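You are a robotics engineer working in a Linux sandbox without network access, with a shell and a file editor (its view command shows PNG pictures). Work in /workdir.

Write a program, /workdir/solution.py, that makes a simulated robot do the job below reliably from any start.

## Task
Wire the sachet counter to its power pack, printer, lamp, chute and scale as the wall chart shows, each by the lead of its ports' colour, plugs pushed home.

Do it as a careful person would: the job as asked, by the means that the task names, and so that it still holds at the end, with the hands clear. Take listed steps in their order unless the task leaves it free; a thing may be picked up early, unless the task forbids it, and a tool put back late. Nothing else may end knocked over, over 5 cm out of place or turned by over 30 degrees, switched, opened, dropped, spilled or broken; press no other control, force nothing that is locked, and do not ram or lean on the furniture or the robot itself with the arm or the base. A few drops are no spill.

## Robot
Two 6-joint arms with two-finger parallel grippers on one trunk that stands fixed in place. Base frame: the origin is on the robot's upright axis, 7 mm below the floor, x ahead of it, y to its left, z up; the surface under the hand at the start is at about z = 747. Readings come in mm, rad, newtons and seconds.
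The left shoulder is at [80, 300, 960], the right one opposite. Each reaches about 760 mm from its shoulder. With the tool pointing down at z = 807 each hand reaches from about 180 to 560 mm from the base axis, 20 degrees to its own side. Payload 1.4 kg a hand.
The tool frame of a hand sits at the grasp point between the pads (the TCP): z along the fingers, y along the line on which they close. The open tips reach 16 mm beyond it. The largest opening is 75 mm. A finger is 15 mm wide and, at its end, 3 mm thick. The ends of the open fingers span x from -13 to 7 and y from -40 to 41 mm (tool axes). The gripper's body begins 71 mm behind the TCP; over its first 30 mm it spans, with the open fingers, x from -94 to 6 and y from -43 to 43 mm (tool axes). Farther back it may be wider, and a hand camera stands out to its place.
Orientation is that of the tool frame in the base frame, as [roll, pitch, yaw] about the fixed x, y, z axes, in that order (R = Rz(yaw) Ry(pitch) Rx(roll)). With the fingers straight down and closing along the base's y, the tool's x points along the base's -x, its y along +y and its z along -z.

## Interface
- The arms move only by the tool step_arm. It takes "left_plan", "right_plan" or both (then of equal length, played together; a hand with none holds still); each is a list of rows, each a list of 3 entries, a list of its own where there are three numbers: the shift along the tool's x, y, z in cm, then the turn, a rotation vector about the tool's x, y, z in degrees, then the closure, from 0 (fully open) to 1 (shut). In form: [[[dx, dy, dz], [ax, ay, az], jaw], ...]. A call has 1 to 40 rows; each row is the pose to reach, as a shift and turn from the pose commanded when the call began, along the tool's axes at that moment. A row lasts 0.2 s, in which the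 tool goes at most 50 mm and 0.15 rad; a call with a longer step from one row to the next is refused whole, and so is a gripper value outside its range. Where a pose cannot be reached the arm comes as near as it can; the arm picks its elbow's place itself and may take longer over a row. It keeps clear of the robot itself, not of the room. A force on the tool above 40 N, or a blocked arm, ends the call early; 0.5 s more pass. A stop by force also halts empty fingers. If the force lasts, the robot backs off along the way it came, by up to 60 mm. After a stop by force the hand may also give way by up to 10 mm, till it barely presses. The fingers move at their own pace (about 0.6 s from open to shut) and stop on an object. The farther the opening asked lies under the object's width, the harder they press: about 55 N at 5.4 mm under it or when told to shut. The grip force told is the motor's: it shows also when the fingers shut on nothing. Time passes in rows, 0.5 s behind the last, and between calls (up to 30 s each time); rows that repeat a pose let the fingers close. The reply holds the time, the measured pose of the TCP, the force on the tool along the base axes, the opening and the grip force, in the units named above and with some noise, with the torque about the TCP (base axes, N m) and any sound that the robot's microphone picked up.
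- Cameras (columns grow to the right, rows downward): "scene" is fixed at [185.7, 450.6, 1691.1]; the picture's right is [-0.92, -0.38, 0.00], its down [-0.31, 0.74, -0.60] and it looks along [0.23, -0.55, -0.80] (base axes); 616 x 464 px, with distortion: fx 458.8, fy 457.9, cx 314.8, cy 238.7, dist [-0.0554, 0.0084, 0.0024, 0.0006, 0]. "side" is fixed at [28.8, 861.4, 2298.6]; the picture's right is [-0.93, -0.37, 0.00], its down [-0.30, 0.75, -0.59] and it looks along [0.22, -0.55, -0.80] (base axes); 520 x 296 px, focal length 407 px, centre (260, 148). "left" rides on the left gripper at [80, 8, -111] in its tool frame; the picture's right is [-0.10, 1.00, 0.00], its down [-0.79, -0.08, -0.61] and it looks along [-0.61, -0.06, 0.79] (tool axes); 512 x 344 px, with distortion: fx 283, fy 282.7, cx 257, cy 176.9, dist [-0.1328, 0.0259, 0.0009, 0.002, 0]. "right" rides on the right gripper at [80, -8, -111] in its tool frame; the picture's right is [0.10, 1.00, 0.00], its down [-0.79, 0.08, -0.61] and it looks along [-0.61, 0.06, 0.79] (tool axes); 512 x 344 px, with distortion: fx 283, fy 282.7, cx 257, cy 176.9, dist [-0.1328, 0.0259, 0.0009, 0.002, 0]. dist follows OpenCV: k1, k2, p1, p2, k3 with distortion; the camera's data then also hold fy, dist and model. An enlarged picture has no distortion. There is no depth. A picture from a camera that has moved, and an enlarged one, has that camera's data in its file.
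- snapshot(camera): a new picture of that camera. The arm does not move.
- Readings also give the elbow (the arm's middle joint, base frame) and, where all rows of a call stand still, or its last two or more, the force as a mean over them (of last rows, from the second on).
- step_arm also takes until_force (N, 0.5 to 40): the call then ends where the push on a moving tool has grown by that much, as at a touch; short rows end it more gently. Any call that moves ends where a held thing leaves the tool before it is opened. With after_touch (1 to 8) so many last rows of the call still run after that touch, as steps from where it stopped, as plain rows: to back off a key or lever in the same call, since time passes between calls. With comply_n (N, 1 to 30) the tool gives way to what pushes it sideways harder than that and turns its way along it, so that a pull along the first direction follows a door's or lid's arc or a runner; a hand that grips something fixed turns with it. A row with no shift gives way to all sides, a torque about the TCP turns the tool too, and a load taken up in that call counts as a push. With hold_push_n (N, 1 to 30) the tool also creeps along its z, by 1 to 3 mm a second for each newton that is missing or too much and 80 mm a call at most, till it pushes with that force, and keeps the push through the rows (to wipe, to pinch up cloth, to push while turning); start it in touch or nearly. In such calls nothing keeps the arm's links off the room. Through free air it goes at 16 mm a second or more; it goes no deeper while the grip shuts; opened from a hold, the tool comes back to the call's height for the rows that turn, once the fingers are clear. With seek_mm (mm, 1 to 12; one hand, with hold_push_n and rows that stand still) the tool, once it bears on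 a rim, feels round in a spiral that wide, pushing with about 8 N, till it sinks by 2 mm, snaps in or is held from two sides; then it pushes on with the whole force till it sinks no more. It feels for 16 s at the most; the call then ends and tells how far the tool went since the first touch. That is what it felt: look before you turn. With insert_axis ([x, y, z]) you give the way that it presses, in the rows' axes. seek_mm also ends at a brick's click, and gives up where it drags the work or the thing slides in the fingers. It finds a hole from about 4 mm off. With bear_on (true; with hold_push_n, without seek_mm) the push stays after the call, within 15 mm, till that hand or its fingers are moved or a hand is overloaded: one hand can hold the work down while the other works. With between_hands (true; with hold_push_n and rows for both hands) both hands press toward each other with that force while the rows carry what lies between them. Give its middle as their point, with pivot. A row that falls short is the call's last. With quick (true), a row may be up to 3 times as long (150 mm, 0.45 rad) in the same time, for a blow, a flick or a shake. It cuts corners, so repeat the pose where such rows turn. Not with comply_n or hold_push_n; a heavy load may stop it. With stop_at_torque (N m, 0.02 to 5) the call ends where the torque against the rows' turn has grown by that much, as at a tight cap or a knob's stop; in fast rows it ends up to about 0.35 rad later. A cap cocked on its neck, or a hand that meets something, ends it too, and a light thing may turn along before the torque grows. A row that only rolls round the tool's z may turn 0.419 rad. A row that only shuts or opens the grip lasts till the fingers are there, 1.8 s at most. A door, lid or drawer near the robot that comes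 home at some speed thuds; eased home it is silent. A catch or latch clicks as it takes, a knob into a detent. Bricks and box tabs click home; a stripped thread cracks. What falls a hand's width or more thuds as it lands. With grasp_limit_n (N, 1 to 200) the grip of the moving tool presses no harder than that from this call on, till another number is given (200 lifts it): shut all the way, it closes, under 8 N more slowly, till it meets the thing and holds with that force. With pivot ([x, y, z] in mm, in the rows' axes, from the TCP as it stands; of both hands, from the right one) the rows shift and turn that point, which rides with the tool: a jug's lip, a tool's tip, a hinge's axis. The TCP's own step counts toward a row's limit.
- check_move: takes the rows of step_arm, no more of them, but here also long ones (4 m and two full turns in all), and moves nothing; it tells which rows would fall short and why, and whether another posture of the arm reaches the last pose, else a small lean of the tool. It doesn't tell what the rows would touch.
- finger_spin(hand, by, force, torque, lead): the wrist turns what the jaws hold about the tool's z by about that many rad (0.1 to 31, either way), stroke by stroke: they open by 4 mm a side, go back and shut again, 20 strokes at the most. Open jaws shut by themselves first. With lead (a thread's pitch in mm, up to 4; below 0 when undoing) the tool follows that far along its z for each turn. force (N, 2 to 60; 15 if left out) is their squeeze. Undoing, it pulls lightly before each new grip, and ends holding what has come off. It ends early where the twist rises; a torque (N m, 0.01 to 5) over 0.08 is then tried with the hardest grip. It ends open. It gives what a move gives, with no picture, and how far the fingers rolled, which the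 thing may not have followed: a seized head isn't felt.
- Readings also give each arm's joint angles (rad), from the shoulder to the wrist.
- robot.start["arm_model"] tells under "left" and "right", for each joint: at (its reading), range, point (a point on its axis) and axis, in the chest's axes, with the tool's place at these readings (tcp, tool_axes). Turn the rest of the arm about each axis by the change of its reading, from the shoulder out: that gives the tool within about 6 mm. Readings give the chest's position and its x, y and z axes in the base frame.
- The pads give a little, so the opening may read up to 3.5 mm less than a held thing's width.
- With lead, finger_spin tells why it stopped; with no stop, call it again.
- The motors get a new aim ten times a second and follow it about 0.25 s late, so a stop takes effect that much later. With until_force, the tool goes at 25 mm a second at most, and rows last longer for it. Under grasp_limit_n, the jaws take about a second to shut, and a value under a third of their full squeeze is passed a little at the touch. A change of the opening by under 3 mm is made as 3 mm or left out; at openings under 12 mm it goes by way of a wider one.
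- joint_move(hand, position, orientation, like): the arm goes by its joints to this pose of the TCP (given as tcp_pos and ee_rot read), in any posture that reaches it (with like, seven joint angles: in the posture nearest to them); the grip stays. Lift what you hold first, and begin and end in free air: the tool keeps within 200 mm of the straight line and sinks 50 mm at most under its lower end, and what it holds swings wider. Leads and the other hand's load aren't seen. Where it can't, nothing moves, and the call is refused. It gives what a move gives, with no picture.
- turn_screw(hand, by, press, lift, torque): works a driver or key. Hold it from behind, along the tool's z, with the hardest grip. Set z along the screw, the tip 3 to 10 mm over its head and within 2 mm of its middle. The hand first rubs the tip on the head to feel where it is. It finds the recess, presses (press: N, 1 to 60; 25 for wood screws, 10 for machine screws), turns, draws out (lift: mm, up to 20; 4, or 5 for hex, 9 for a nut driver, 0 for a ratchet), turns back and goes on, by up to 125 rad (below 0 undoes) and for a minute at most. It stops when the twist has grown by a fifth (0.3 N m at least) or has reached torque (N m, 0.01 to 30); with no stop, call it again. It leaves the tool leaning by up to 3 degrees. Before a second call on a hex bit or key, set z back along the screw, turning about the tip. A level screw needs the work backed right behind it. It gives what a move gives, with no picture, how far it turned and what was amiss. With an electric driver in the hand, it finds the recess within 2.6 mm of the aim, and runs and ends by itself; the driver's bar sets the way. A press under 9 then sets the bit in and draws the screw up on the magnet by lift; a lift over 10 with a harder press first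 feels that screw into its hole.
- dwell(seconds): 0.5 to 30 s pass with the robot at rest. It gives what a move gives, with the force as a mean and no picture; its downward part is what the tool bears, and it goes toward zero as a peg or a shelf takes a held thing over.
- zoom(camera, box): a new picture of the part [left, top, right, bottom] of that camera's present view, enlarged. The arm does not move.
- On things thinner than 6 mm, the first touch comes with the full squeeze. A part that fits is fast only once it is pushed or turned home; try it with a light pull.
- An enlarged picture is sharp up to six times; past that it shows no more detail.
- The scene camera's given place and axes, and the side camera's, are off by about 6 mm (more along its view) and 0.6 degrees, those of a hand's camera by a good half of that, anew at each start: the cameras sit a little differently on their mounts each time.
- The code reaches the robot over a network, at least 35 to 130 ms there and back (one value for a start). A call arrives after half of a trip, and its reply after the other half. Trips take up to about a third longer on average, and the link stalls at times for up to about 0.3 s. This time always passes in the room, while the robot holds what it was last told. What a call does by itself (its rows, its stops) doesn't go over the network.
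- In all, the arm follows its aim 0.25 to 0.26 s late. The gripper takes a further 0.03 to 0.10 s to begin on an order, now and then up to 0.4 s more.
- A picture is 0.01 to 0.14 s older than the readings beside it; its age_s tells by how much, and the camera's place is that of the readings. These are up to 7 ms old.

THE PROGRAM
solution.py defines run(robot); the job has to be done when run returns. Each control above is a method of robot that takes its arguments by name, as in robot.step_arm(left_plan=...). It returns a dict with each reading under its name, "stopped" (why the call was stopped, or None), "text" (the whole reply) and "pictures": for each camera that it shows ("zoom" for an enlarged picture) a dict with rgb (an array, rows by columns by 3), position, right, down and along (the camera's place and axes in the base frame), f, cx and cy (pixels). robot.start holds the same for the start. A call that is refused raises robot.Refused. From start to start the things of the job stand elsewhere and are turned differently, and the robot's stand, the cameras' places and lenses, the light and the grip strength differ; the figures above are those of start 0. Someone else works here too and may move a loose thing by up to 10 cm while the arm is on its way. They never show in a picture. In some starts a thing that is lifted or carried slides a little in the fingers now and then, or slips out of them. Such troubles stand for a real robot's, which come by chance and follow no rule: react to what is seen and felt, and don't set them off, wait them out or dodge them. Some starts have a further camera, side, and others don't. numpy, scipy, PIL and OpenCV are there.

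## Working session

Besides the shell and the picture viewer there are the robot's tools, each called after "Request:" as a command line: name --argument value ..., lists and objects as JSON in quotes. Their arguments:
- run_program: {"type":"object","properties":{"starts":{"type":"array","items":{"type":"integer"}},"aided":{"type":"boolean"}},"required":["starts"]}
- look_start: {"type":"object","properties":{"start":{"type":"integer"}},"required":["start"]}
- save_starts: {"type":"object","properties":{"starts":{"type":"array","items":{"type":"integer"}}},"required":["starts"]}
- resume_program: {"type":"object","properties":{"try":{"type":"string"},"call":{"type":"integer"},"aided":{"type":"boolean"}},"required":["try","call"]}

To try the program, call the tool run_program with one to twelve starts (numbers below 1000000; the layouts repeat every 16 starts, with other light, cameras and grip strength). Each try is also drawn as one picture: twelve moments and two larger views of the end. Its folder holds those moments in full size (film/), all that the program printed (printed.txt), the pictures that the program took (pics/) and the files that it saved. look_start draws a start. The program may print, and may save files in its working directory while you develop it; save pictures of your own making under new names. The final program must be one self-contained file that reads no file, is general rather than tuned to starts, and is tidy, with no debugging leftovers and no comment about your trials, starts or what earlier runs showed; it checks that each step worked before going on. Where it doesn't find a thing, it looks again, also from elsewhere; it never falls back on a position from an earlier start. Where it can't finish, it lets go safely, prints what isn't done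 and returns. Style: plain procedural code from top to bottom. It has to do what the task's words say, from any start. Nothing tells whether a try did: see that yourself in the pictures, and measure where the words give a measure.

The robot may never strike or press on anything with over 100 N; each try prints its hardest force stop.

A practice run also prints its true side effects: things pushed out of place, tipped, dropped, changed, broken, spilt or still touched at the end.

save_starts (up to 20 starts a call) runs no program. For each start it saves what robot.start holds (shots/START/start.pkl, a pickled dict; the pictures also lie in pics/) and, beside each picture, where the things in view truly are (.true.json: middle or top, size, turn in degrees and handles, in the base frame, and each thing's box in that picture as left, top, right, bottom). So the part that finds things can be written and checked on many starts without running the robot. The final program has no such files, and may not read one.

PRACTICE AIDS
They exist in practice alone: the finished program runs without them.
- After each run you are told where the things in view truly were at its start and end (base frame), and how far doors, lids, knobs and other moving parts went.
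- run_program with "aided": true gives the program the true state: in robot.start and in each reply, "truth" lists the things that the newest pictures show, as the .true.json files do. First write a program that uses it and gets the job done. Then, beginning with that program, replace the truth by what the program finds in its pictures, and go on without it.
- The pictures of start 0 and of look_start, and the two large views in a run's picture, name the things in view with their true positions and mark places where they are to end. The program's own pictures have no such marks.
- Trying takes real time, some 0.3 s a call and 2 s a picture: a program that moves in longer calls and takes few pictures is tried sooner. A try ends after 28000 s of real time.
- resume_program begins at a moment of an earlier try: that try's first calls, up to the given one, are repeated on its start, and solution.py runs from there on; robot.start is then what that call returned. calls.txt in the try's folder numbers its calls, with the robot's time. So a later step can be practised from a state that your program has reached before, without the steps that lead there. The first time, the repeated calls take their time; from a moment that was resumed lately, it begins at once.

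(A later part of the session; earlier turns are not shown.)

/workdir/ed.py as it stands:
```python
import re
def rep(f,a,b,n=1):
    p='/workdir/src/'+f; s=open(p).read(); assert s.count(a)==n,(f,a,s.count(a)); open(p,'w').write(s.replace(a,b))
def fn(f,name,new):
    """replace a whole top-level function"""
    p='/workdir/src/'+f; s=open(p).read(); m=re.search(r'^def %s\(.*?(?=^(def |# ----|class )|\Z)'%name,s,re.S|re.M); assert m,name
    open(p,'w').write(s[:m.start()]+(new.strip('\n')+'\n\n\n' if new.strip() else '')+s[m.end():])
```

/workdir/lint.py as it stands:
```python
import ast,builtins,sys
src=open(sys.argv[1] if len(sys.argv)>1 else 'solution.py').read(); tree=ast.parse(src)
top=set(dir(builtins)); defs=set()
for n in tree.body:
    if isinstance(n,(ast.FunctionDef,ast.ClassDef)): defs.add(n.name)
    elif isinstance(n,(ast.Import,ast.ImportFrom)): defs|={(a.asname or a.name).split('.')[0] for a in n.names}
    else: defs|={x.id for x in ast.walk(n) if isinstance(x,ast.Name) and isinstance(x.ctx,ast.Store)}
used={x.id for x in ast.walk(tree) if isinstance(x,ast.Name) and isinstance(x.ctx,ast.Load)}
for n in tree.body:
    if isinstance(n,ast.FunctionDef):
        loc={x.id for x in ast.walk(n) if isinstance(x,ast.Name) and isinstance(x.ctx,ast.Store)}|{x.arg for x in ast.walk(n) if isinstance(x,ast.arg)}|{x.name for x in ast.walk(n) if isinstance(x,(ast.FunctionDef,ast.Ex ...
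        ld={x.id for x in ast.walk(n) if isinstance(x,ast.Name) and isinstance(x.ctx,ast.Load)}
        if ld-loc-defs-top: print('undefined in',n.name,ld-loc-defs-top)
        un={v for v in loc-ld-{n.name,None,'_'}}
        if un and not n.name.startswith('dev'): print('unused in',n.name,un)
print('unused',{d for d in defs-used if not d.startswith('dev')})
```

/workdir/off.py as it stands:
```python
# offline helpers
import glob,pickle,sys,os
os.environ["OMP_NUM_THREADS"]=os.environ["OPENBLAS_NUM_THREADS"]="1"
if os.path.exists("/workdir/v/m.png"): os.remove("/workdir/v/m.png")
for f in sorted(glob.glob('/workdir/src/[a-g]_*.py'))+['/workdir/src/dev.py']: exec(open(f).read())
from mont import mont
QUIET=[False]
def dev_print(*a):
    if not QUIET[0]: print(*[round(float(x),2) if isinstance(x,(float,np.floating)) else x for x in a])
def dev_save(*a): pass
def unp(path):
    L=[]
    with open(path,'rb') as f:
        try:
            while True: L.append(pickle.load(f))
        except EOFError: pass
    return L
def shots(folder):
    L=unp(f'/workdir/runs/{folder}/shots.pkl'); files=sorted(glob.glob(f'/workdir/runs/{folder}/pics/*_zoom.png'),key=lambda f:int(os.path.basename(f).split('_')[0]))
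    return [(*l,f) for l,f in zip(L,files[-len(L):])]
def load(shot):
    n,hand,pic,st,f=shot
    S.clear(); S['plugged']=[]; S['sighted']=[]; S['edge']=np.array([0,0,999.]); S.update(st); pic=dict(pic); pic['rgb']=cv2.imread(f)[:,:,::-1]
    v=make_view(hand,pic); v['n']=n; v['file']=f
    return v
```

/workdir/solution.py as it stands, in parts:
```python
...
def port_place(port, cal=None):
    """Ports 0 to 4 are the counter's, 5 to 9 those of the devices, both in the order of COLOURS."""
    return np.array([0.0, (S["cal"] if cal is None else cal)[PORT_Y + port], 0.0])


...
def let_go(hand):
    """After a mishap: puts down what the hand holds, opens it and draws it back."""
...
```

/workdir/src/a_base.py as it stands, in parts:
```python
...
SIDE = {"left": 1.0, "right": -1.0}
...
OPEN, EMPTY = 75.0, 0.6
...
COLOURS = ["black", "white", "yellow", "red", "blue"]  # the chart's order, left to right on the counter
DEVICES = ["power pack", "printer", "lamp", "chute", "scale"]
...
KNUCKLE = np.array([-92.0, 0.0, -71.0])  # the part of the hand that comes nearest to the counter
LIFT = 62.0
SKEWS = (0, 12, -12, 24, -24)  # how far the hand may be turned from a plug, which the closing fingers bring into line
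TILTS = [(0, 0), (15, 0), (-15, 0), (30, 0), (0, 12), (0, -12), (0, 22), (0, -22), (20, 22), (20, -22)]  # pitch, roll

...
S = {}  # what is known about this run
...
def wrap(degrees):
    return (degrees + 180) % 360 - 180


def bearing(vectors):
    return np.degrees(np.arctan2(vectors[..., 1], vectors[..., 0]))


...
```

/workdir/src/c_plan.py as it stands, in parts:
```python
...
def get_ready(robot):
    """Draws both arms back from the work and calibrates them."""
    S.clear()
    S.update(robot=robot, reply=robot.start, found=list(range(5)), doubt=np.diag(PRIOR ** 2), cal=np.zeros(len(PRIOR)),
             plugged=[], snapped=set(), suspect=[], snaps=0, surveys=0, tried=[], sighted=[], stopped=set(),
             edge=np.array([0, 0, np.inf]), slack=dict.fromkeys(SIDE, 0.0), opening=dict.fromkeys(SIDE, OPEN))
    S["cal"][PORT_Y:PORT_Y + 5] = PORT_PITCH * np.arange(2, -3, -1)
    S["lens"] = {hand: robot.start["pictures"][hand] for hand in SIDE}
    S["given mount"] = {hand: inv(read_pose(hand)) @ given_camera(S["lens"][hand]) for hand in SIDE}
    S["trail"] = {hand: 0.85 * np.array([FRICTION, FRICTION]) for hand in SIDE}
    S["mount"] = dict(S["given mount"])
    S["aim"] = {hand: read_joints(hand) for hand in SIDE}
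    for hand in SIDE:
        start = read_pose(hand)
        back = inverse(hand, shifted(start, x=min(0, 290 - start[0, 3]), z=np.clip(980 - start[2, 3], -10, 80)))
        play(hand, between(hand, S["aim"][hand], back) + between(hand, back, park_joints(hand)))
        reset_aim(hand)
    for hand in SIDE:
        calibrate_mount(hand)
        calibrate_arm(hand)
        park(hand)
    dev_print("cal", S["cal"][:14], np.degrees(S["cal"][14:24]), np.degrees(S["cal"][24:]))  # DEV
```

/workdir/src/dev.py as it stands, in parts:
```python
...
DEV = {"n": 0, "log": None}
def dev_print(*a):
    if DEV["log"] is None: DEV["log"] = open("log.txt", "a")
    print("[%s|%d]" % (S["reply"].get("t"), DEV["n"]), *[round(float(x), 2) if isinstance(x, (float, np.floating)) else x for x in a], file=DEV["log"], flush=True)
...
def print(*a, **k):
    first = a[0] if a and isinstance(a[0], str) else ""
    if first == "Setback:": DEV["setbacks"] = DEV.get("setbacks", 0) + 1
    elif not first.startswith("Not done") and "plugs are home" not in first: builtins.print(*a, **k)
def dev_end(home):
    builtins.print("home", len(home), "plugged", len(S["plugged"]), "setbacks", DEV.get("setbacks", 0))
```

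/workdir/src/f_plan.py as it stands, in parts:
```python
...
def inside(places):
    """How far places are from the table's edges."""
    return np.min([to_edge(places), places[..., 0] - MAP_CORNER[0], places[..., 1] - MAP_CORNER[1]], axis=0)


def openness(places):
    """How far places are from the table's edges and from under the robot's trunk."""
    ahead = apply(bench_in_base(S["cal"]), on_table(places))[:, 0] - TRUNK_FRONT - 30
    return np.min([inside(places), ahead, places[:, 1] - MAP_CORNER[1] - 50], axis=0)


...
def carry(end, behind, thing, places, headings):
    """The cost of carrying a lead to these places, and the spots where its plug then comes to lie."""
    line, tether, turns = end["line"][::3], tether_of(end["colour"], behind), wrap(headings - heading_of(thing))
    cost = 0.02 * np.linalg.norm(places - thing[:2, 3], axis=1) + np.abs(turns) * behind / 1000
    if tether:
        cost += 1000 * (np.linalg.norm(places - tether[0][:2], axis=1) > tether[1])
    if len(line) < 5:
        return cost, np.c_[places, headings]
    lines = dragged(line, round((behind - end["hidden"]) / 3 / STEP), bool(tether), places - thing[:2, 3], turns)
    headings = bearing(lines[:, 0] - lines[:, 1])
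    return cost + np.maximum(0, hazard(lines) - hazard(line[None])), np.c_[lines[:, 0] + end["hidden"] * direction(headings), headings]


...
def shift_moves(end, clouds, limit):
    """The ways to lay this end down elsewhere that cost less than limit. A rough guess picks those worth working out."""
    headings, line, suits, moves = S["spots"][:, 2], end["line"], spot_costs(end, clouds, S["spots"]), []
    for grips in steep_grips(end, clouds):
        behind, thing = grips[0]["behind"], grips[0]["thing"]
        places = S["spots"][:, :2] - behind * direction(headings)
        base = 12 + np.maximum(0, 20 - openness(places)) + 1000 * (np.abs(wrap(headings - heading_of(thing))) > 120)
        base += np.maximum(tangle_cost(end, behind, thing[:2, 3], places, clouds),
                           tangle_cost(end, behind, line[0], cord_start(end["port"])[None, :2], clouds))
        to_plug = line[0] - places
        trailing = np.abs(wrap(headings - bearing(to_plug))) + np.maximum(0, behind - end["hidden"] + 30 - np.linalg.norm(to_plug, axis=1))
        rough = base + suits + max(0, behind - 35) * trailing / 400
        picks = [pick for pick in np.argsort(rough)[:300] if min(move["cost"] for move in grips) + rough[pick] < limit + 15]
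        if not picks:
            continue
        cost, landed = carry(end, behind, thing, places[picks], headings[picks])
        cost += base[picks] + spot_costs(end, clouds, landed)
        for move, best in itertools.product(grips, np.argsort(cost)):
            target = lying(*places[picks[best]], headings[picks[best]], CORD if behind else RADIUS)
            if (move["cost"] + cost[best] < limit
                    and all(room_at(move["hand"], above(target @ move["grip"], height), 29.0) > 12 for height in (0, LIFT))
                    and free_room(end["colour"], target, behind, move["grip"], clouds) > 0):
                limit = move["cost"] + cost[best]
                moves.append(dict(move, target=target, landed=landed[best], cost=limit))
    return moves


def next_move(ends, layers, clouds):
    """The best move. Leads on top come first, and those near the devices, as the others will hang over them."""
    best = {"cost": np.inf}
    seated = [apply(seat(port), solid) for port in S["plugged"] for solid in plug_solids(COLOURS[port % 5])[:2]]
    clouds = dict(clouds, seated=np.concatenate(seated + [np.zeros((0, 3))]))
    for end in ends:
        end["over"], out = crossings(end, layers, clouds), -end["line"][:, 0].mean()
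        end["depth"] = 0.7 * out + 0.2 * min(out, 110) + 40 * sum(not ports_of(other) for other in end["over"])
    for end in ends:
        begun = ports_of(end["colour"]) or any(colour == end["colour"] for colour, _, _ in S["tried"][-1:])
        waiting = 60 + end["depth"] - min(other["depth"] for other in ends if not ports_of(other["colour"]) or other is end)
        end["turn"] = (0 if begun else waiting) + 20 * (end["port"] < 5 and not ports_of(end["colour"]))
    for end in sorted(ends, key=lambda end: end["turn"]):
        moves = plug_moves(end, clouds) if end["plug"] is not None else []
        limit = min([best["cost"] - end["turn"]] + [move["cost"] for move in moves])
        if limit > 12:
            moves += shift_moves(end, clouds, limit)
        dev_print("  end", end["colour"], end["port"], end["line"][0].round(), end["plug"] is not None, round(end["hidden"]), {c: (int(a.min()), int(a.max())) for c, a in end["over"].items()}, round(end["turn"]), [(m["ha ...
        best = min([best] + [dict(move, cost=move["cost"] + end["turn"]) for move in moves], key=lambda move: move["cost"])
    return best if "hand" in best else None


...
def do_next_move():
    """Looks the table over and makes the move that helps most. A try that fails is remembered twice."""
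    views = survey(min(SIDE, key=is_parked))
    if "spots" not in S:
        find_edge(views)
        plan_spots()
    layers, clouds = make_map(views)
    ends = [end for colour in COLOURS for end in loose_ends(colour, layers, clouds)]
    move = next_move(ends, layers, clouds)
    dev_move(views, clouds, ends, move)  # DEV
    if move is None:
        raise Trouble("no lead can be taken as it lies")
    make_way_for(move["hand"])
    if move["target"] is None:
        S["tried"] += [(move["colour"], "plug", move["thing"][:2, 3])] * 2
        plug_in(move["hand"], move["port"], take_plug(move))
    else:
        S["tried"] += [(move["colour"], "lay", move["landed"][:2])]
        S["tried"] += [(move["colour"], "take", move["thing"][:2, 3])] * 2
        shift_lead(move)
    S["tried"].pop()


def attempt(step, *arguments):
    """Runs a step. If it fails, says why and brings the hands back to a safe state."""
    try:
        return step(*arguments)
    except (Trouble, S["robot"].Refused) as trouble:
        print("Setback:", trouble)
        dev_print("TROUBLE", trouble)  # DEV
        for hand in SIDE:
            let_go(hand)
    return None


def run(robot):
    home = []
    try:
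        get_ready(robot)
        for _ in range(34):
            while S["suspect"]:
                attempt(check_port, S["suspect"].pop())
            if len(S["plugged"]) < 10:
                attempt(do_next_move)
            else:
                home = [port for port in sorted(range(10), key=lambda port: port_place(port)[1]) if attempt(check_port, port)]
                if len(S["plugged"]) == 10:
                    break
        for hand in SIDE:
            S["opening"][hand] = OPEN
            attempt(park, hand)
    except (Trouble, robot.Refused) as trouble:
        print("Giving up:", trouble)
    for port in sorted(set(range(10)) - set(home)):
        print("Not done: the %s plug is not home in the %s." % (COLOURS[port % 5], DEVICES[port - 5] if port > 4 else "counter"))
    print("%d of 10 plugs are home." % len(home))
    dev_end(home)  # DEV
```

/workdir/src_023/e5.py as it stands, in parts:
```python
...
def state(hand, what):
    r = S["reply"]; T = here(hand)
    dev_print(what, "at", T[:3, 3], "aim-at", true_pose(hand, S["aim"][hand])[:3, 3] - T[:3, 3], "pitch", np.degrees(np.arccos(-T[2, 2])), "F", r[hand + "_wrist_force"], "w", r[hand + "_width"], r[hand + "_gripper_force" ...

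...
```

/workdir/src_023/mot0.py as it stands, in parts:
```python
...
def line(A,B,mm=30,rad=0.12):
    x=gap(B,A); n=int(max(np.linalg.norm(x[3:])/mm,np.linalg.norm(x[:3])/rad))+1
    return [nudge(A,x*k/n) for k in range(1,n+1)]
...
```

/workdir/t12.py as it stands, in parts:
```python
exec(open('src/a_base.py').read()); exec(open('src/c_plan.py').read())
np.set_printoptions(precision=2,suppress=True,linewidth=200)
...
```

View /workdir/v/m.png

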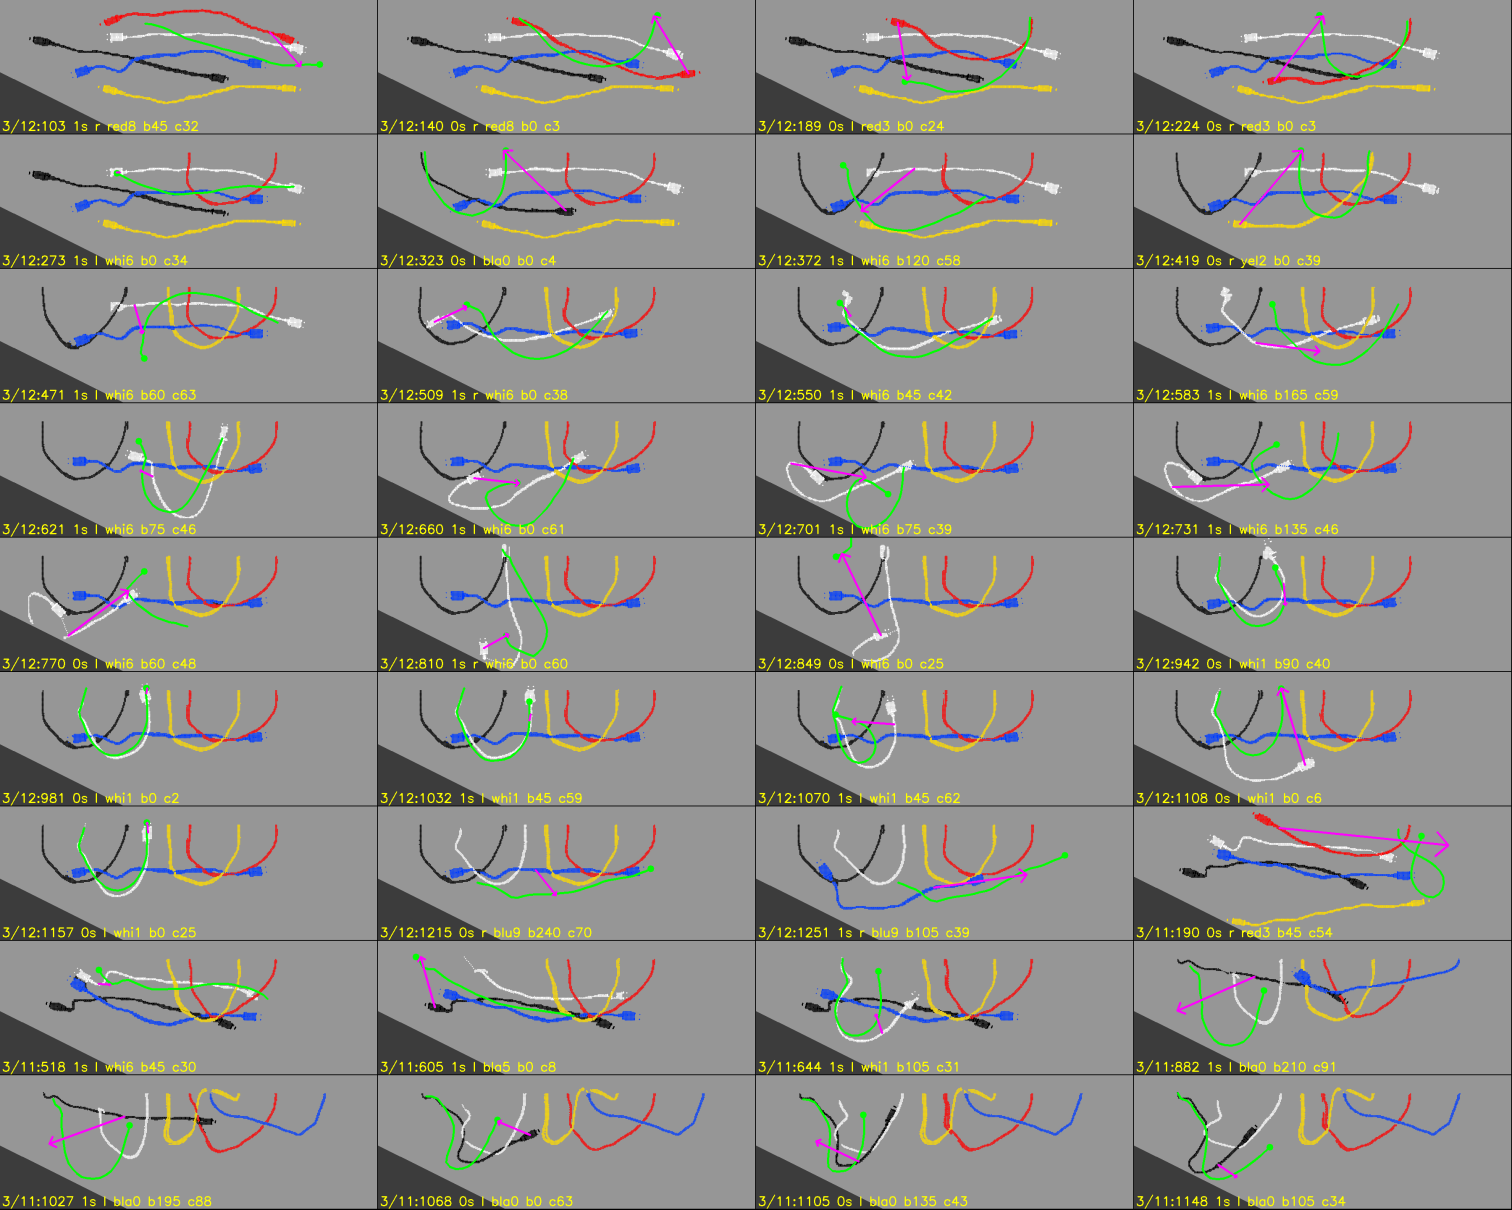

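```bash
cd /workdir && python3 - <<'E'
from ed import *
fn('f_plan.py','hazard','''
def hazard(lines, port):
    """What speaks against these lies of a lead: near the table's edge or the devices, out of reach, kinked or curled."""
    bends = wrap(np.diff(bearing(np.diff(lines, axis=1))))
    curl = bends.sum(1) * np.sign(port_place(port)[1] - port_place((port + 5) % 10)[1])
    apart = np.linalg.norm(lines[:, 7:] - lines[:, :1], axis=2).min(1, initial=50)
    return (3 * np.maximum(0, 45 - inside(lines[:, [0, -1]])).sum(1) + np.maximum(0, 25 - inside(lines).min(1))
            + 0.5 * np.maximum(0, 50 - openness(lines[:, -1])) + 0.2 * np.maximum(0, lines[..., 0].max(1) + 40)
            + 0.3 * np.maximum(0, np.abs(bends).max(1) - 25) + 0.2 * np.maximum(0, np.abs(curl - 75) - 125) + 0.5 * (50 - apart))
''')
rep('f_plan.py','''    return cost + np.maximum(0, hazard(lines) - hazard(line[None])), np.c_[''','''    cost += np.maximum(0, hazard(lines, end["port"]) - hazard(line[None], end["port"]) / 2)
    return cost, np.c_[''')
rep('f_plan.py','np.argsort(rough)[:300]','np.argsort(rough)[:500]')
rep('f_plan.py','waiting = 60 +','waiting = 80 +')
fn('f_plan.py','attempt','''
def attempt(step, *arguments):
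    """Runs a step. If it fails, says why and brings the hands back to a safe state."""
    try:
        return step(*arguments)
    except (Trouble, S["robot"].Refused) as trouble:
        print("Setback:", trouble)
        dev_print("TROUBLE", trouble)  # DEV
        for hand in SIDE:
            let_go(hand)
    return None
''')
rep('f_plan.py','''    if move is None:
        raise''','''    S["idle"] = 0 if move else S["idle"] + 1
    if move is None:
        raise''')
rep('c_plan.py','surveys=0, tried','surveys=0, idle=0, tried')
fn('f_plan.py','run','''
def run(robot):
    home, rounds = [], 0
    try:
        get_ready(robot)
        for _ in range(40):
            while S["suspect"]:
                attempt(check_port, S["suspect"].pop())
            if len(S["plugged"]) < 10:
                attempt(do_next_move)
            else:
                home, rounds = check_ports(), rounds + 1
            if len(home) == 10 or rounds == 3 or S["idle"] == 5:
                break
        else:
            home = check_ports()
        for hand in SIDE:
            S["opening"][hand] = OPEN
            attempt(park, hand)
    except (Trouble, robot.Refused) as trouble:
        print("Giving up:", trouble)
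    for port in sorted(set(range(10)) - set(home)):
        print("Not done: the %s plug is not home in the %s." % (COLOURS[port % 5], DEVICES[port - 5] if port > 4 else "counter"))
    print("%d of 10 plugs are home." % len(home))
    dev_end(home)  # DEV
''')
fn('f_plan.py','run','''
def wire_up():
    """Makes moves till all plugs are in or nothing more helps. Then looks at them all, and gives those that are home."""
    for _ in range(MOVES - S["surveys"]):
        while S["suspect"]:
            attempt(check_port, S["suspect"].pop())
        if len(S["plugged"]) == 10 or S["idle"] == 5:
            break
        attempt(do_next_move)
    return [port for port in sorted(S["plugged"], key=lambda port: port_place(port)[1]) if attempt(check_port, port)]


def run(robot):
    home = []
    try:
        get_ready(robot)
        for _ in range(3):
            home = wire_up()
            if len(home) == 10 and not S["suspect"]:
                break
        for hand in SIDE:
            S["opening"][hand] = OPEN
            attempt(park, hand)
    except (Trouble, robot.Refused) as trouble:
        print("Giving up:", trouble)
    for port in sorted(set(range(10)) - set(home)):
        print("Not done: the %s plug is not seen home in the %s." % (COLOURS[port % 5], DEVICES[port - 5] if port > 4 else "counter"))
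    print("%d of 10 plugs are home." % len(home))
    dev_end(home)  # DEV
''')
rep('a_base.py','LIFT = 62.0\n','LIFT = 62.0\nMOVES = 36  # at most\n')
E
cat src/[a-f]_*.py src/dev.py > solution.py; python3 lint.py; time python3 t46.py 023_start12:372,471,583,621,660,701,731,810,1070 023_start11:190,605,882,1068,1148 023_start13:507,854
```

```text
unused {'time'}
real	0m21.217s
user	0m20.858s
sys	0m0.356s
```

View /workdir/v/m.png

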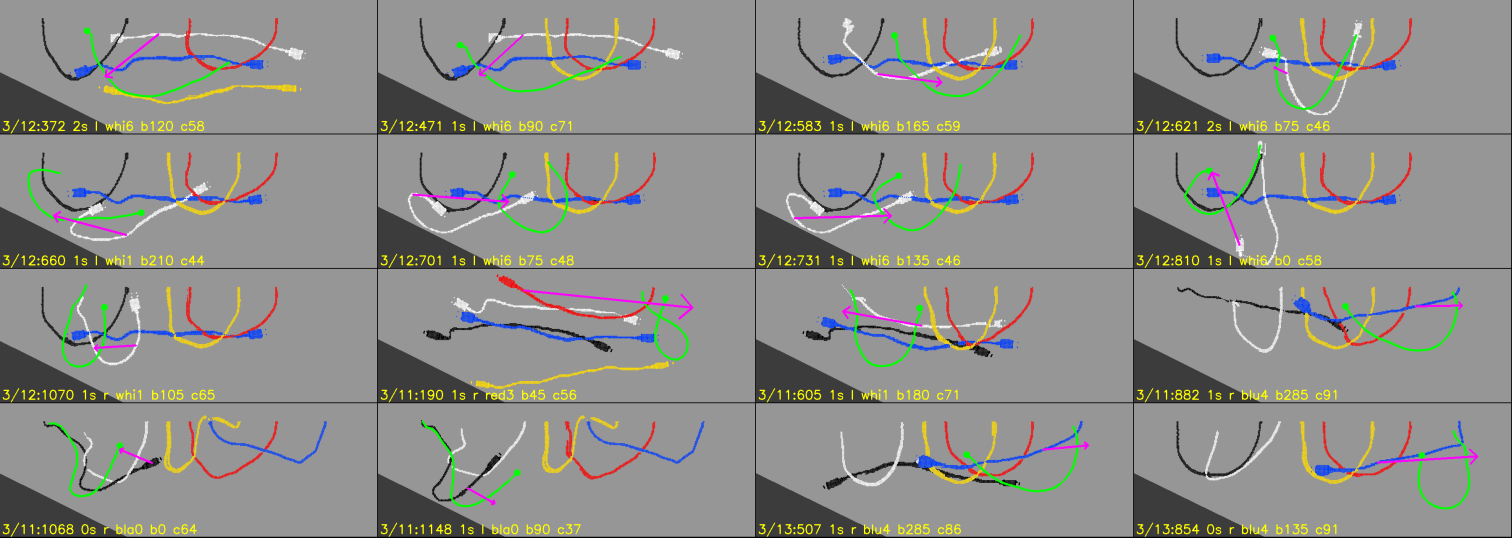

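```bash
cd /workdir && python3 - <<'E'
from ed import *
rep('f_plan.py','''        rough = base + suits + max(0, behind - 35) * trailing / 400
''','''        rough = base + suits + max(0, behind - 35) * trailing / 400 + 0.08 * np.linalg.norm(places - thing[:2, 3], axis=1)
''')
rep('f_plan.py','cost = 0.02 * np.linalg.norm(places - thing[:2, 3], axis=1) + np.abs','cost = (np.linalg.norm(places - thing[:2, 3], axis=1) / 100) ** 2 + np.abs')
E
A="023_start12:372,471,583,660,701,810,1070 023_start11:190,605,882,1068 023_start13:854"
V=1 python3 t46.py $A | grep -v '\[\]$' | sed 's/{.*}//' | cut -c1-150 > a.txt; cp v/m.png v/m1.png; sed -i 's/argsort(rough)\[:500\]/argsort(rough)[:3000]/; s/limit + 15\]/limit + 150]/' src/f_plan.py;  V=1 python3 t46.py $A | grep -v '\[\]$' | sed 's/{.*}//' | cut -c1-150 > b.txt; sed -i 's/argsort(rough)\[:3000\]/argsort(rough)[:500]/; s/limit + 150\]/limit + 15]/' src/f_plan.py; diff a.txt b.txt; python3 -c "
import cv2,numpy as np; cv2.imwrite('v/m.png',np.vstack([cv2.imread('v/m1.png'),cv2.imread('v/m.png')]))"
```

```text
7c7
<   end white 6 [-49. 184.] False 0  0 [('l', 60.0, False, 67), ('r', 180.0, False, 59)]
---
>   end white 6 [-49. 184.] False 0  0 [('l', 180.0, False, 56), ('r', 180.0, False, 55)]
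12c12
<   end white 6 [-177.  254.] True 0  0 [('l', 75.0, False, 57), ('l', 75.0, False, 49)]
---
>   end white 6 [-177.  254.] True 0  0 [('l', 75.0, False, 49), ('l', 105.0, False, 41)]
17c17
<   end red 3 [-30.  92.] True 0  0 [('l', 45.0, False, 76), ('r', 45.0, False, 65)]
---
>   end red 3 [-30.  92.] True 0  0 [('l', 45.0, False, 76), ('r', 45.0, False, 64)]
22c22
<   end white 1 [-130. -172.] True 0  0 [('r', 60.0, False, 363), ('l', 180.0, False, 72)]
---
>   end white 1 [-130. -172.] True 0  0 [('l', 180.0, False, 72), ('l', 225.0, False, 71)]
26c26,27
<   end black 0 [-136.  -88.] True 0  0 [('l', 180.0, False, 110), ('l', 180.0, False, 103)]
---
>   end black 0 [-136.  -88.] True 0  0 [('l', 195.0, False, 95), ('l', 210.0, False, 94)]
>   end blue 4 [-86.  -0.] True 0  0 [('r', 285.0, False, 84), ('r', 300.0, False, 78)]
28c29
<   end blue 4 [-158.  -48.] True 0  0 [('r', 120.0, False, 98), ('r', 120.0, False, 97)]
---
>   end blue 4 [-158.  -48.] True 0  0 [('r', 120.0, False, 93), ('r', 135.0, False, 92)]
```

View /workdir/v/m.png

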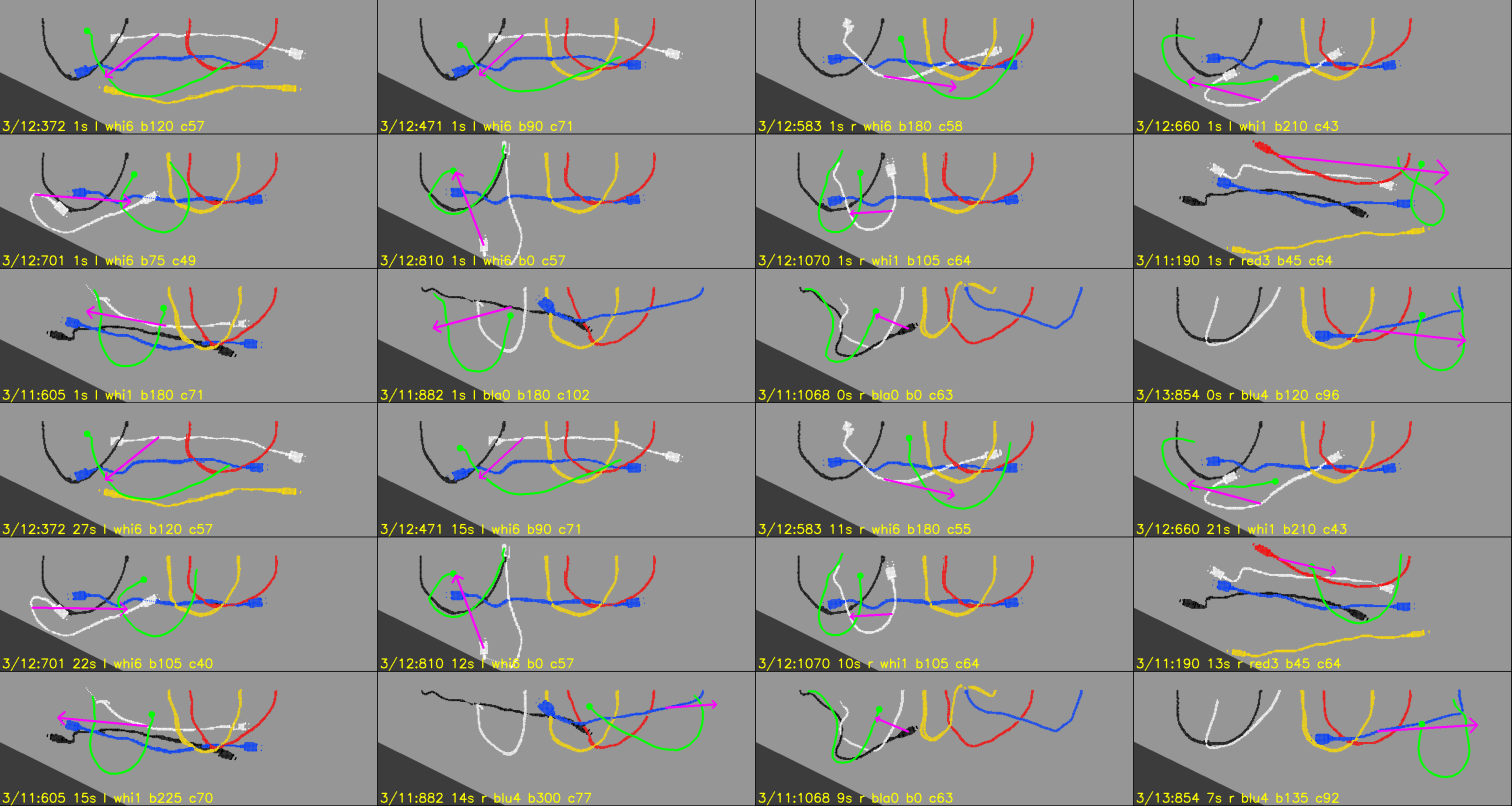

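```bash
cd /workdir && python3 - <<'E'
from ed import *
rep('f_plan.py','''    apart = np.linalg.norm(lines[:, 7:] - lines[:, :1], axis=2).min(1, initial=50)
''','''    one, other = np.triu_indices(lines.shape[1], 7)
    apart = np.linalg.norm(lines[:, one] - lines[:, other], axis=2).min(1, initial=50)
''')
rep('f_plan.py','0.5 * (50 - apart))','0.8 * (50 - apart))')
rep('f_plan.py','limit + 15]','limit + 25]')
E
cat src/[a-f]_*.py src/dev.py > solution.py; python3 lint.py; python3 t46.py 023_start11:190; df -h /workdir | tail -1
```

```text
unused {'time'}
/dev/vda        252G  5.4G   76G   7% /
```

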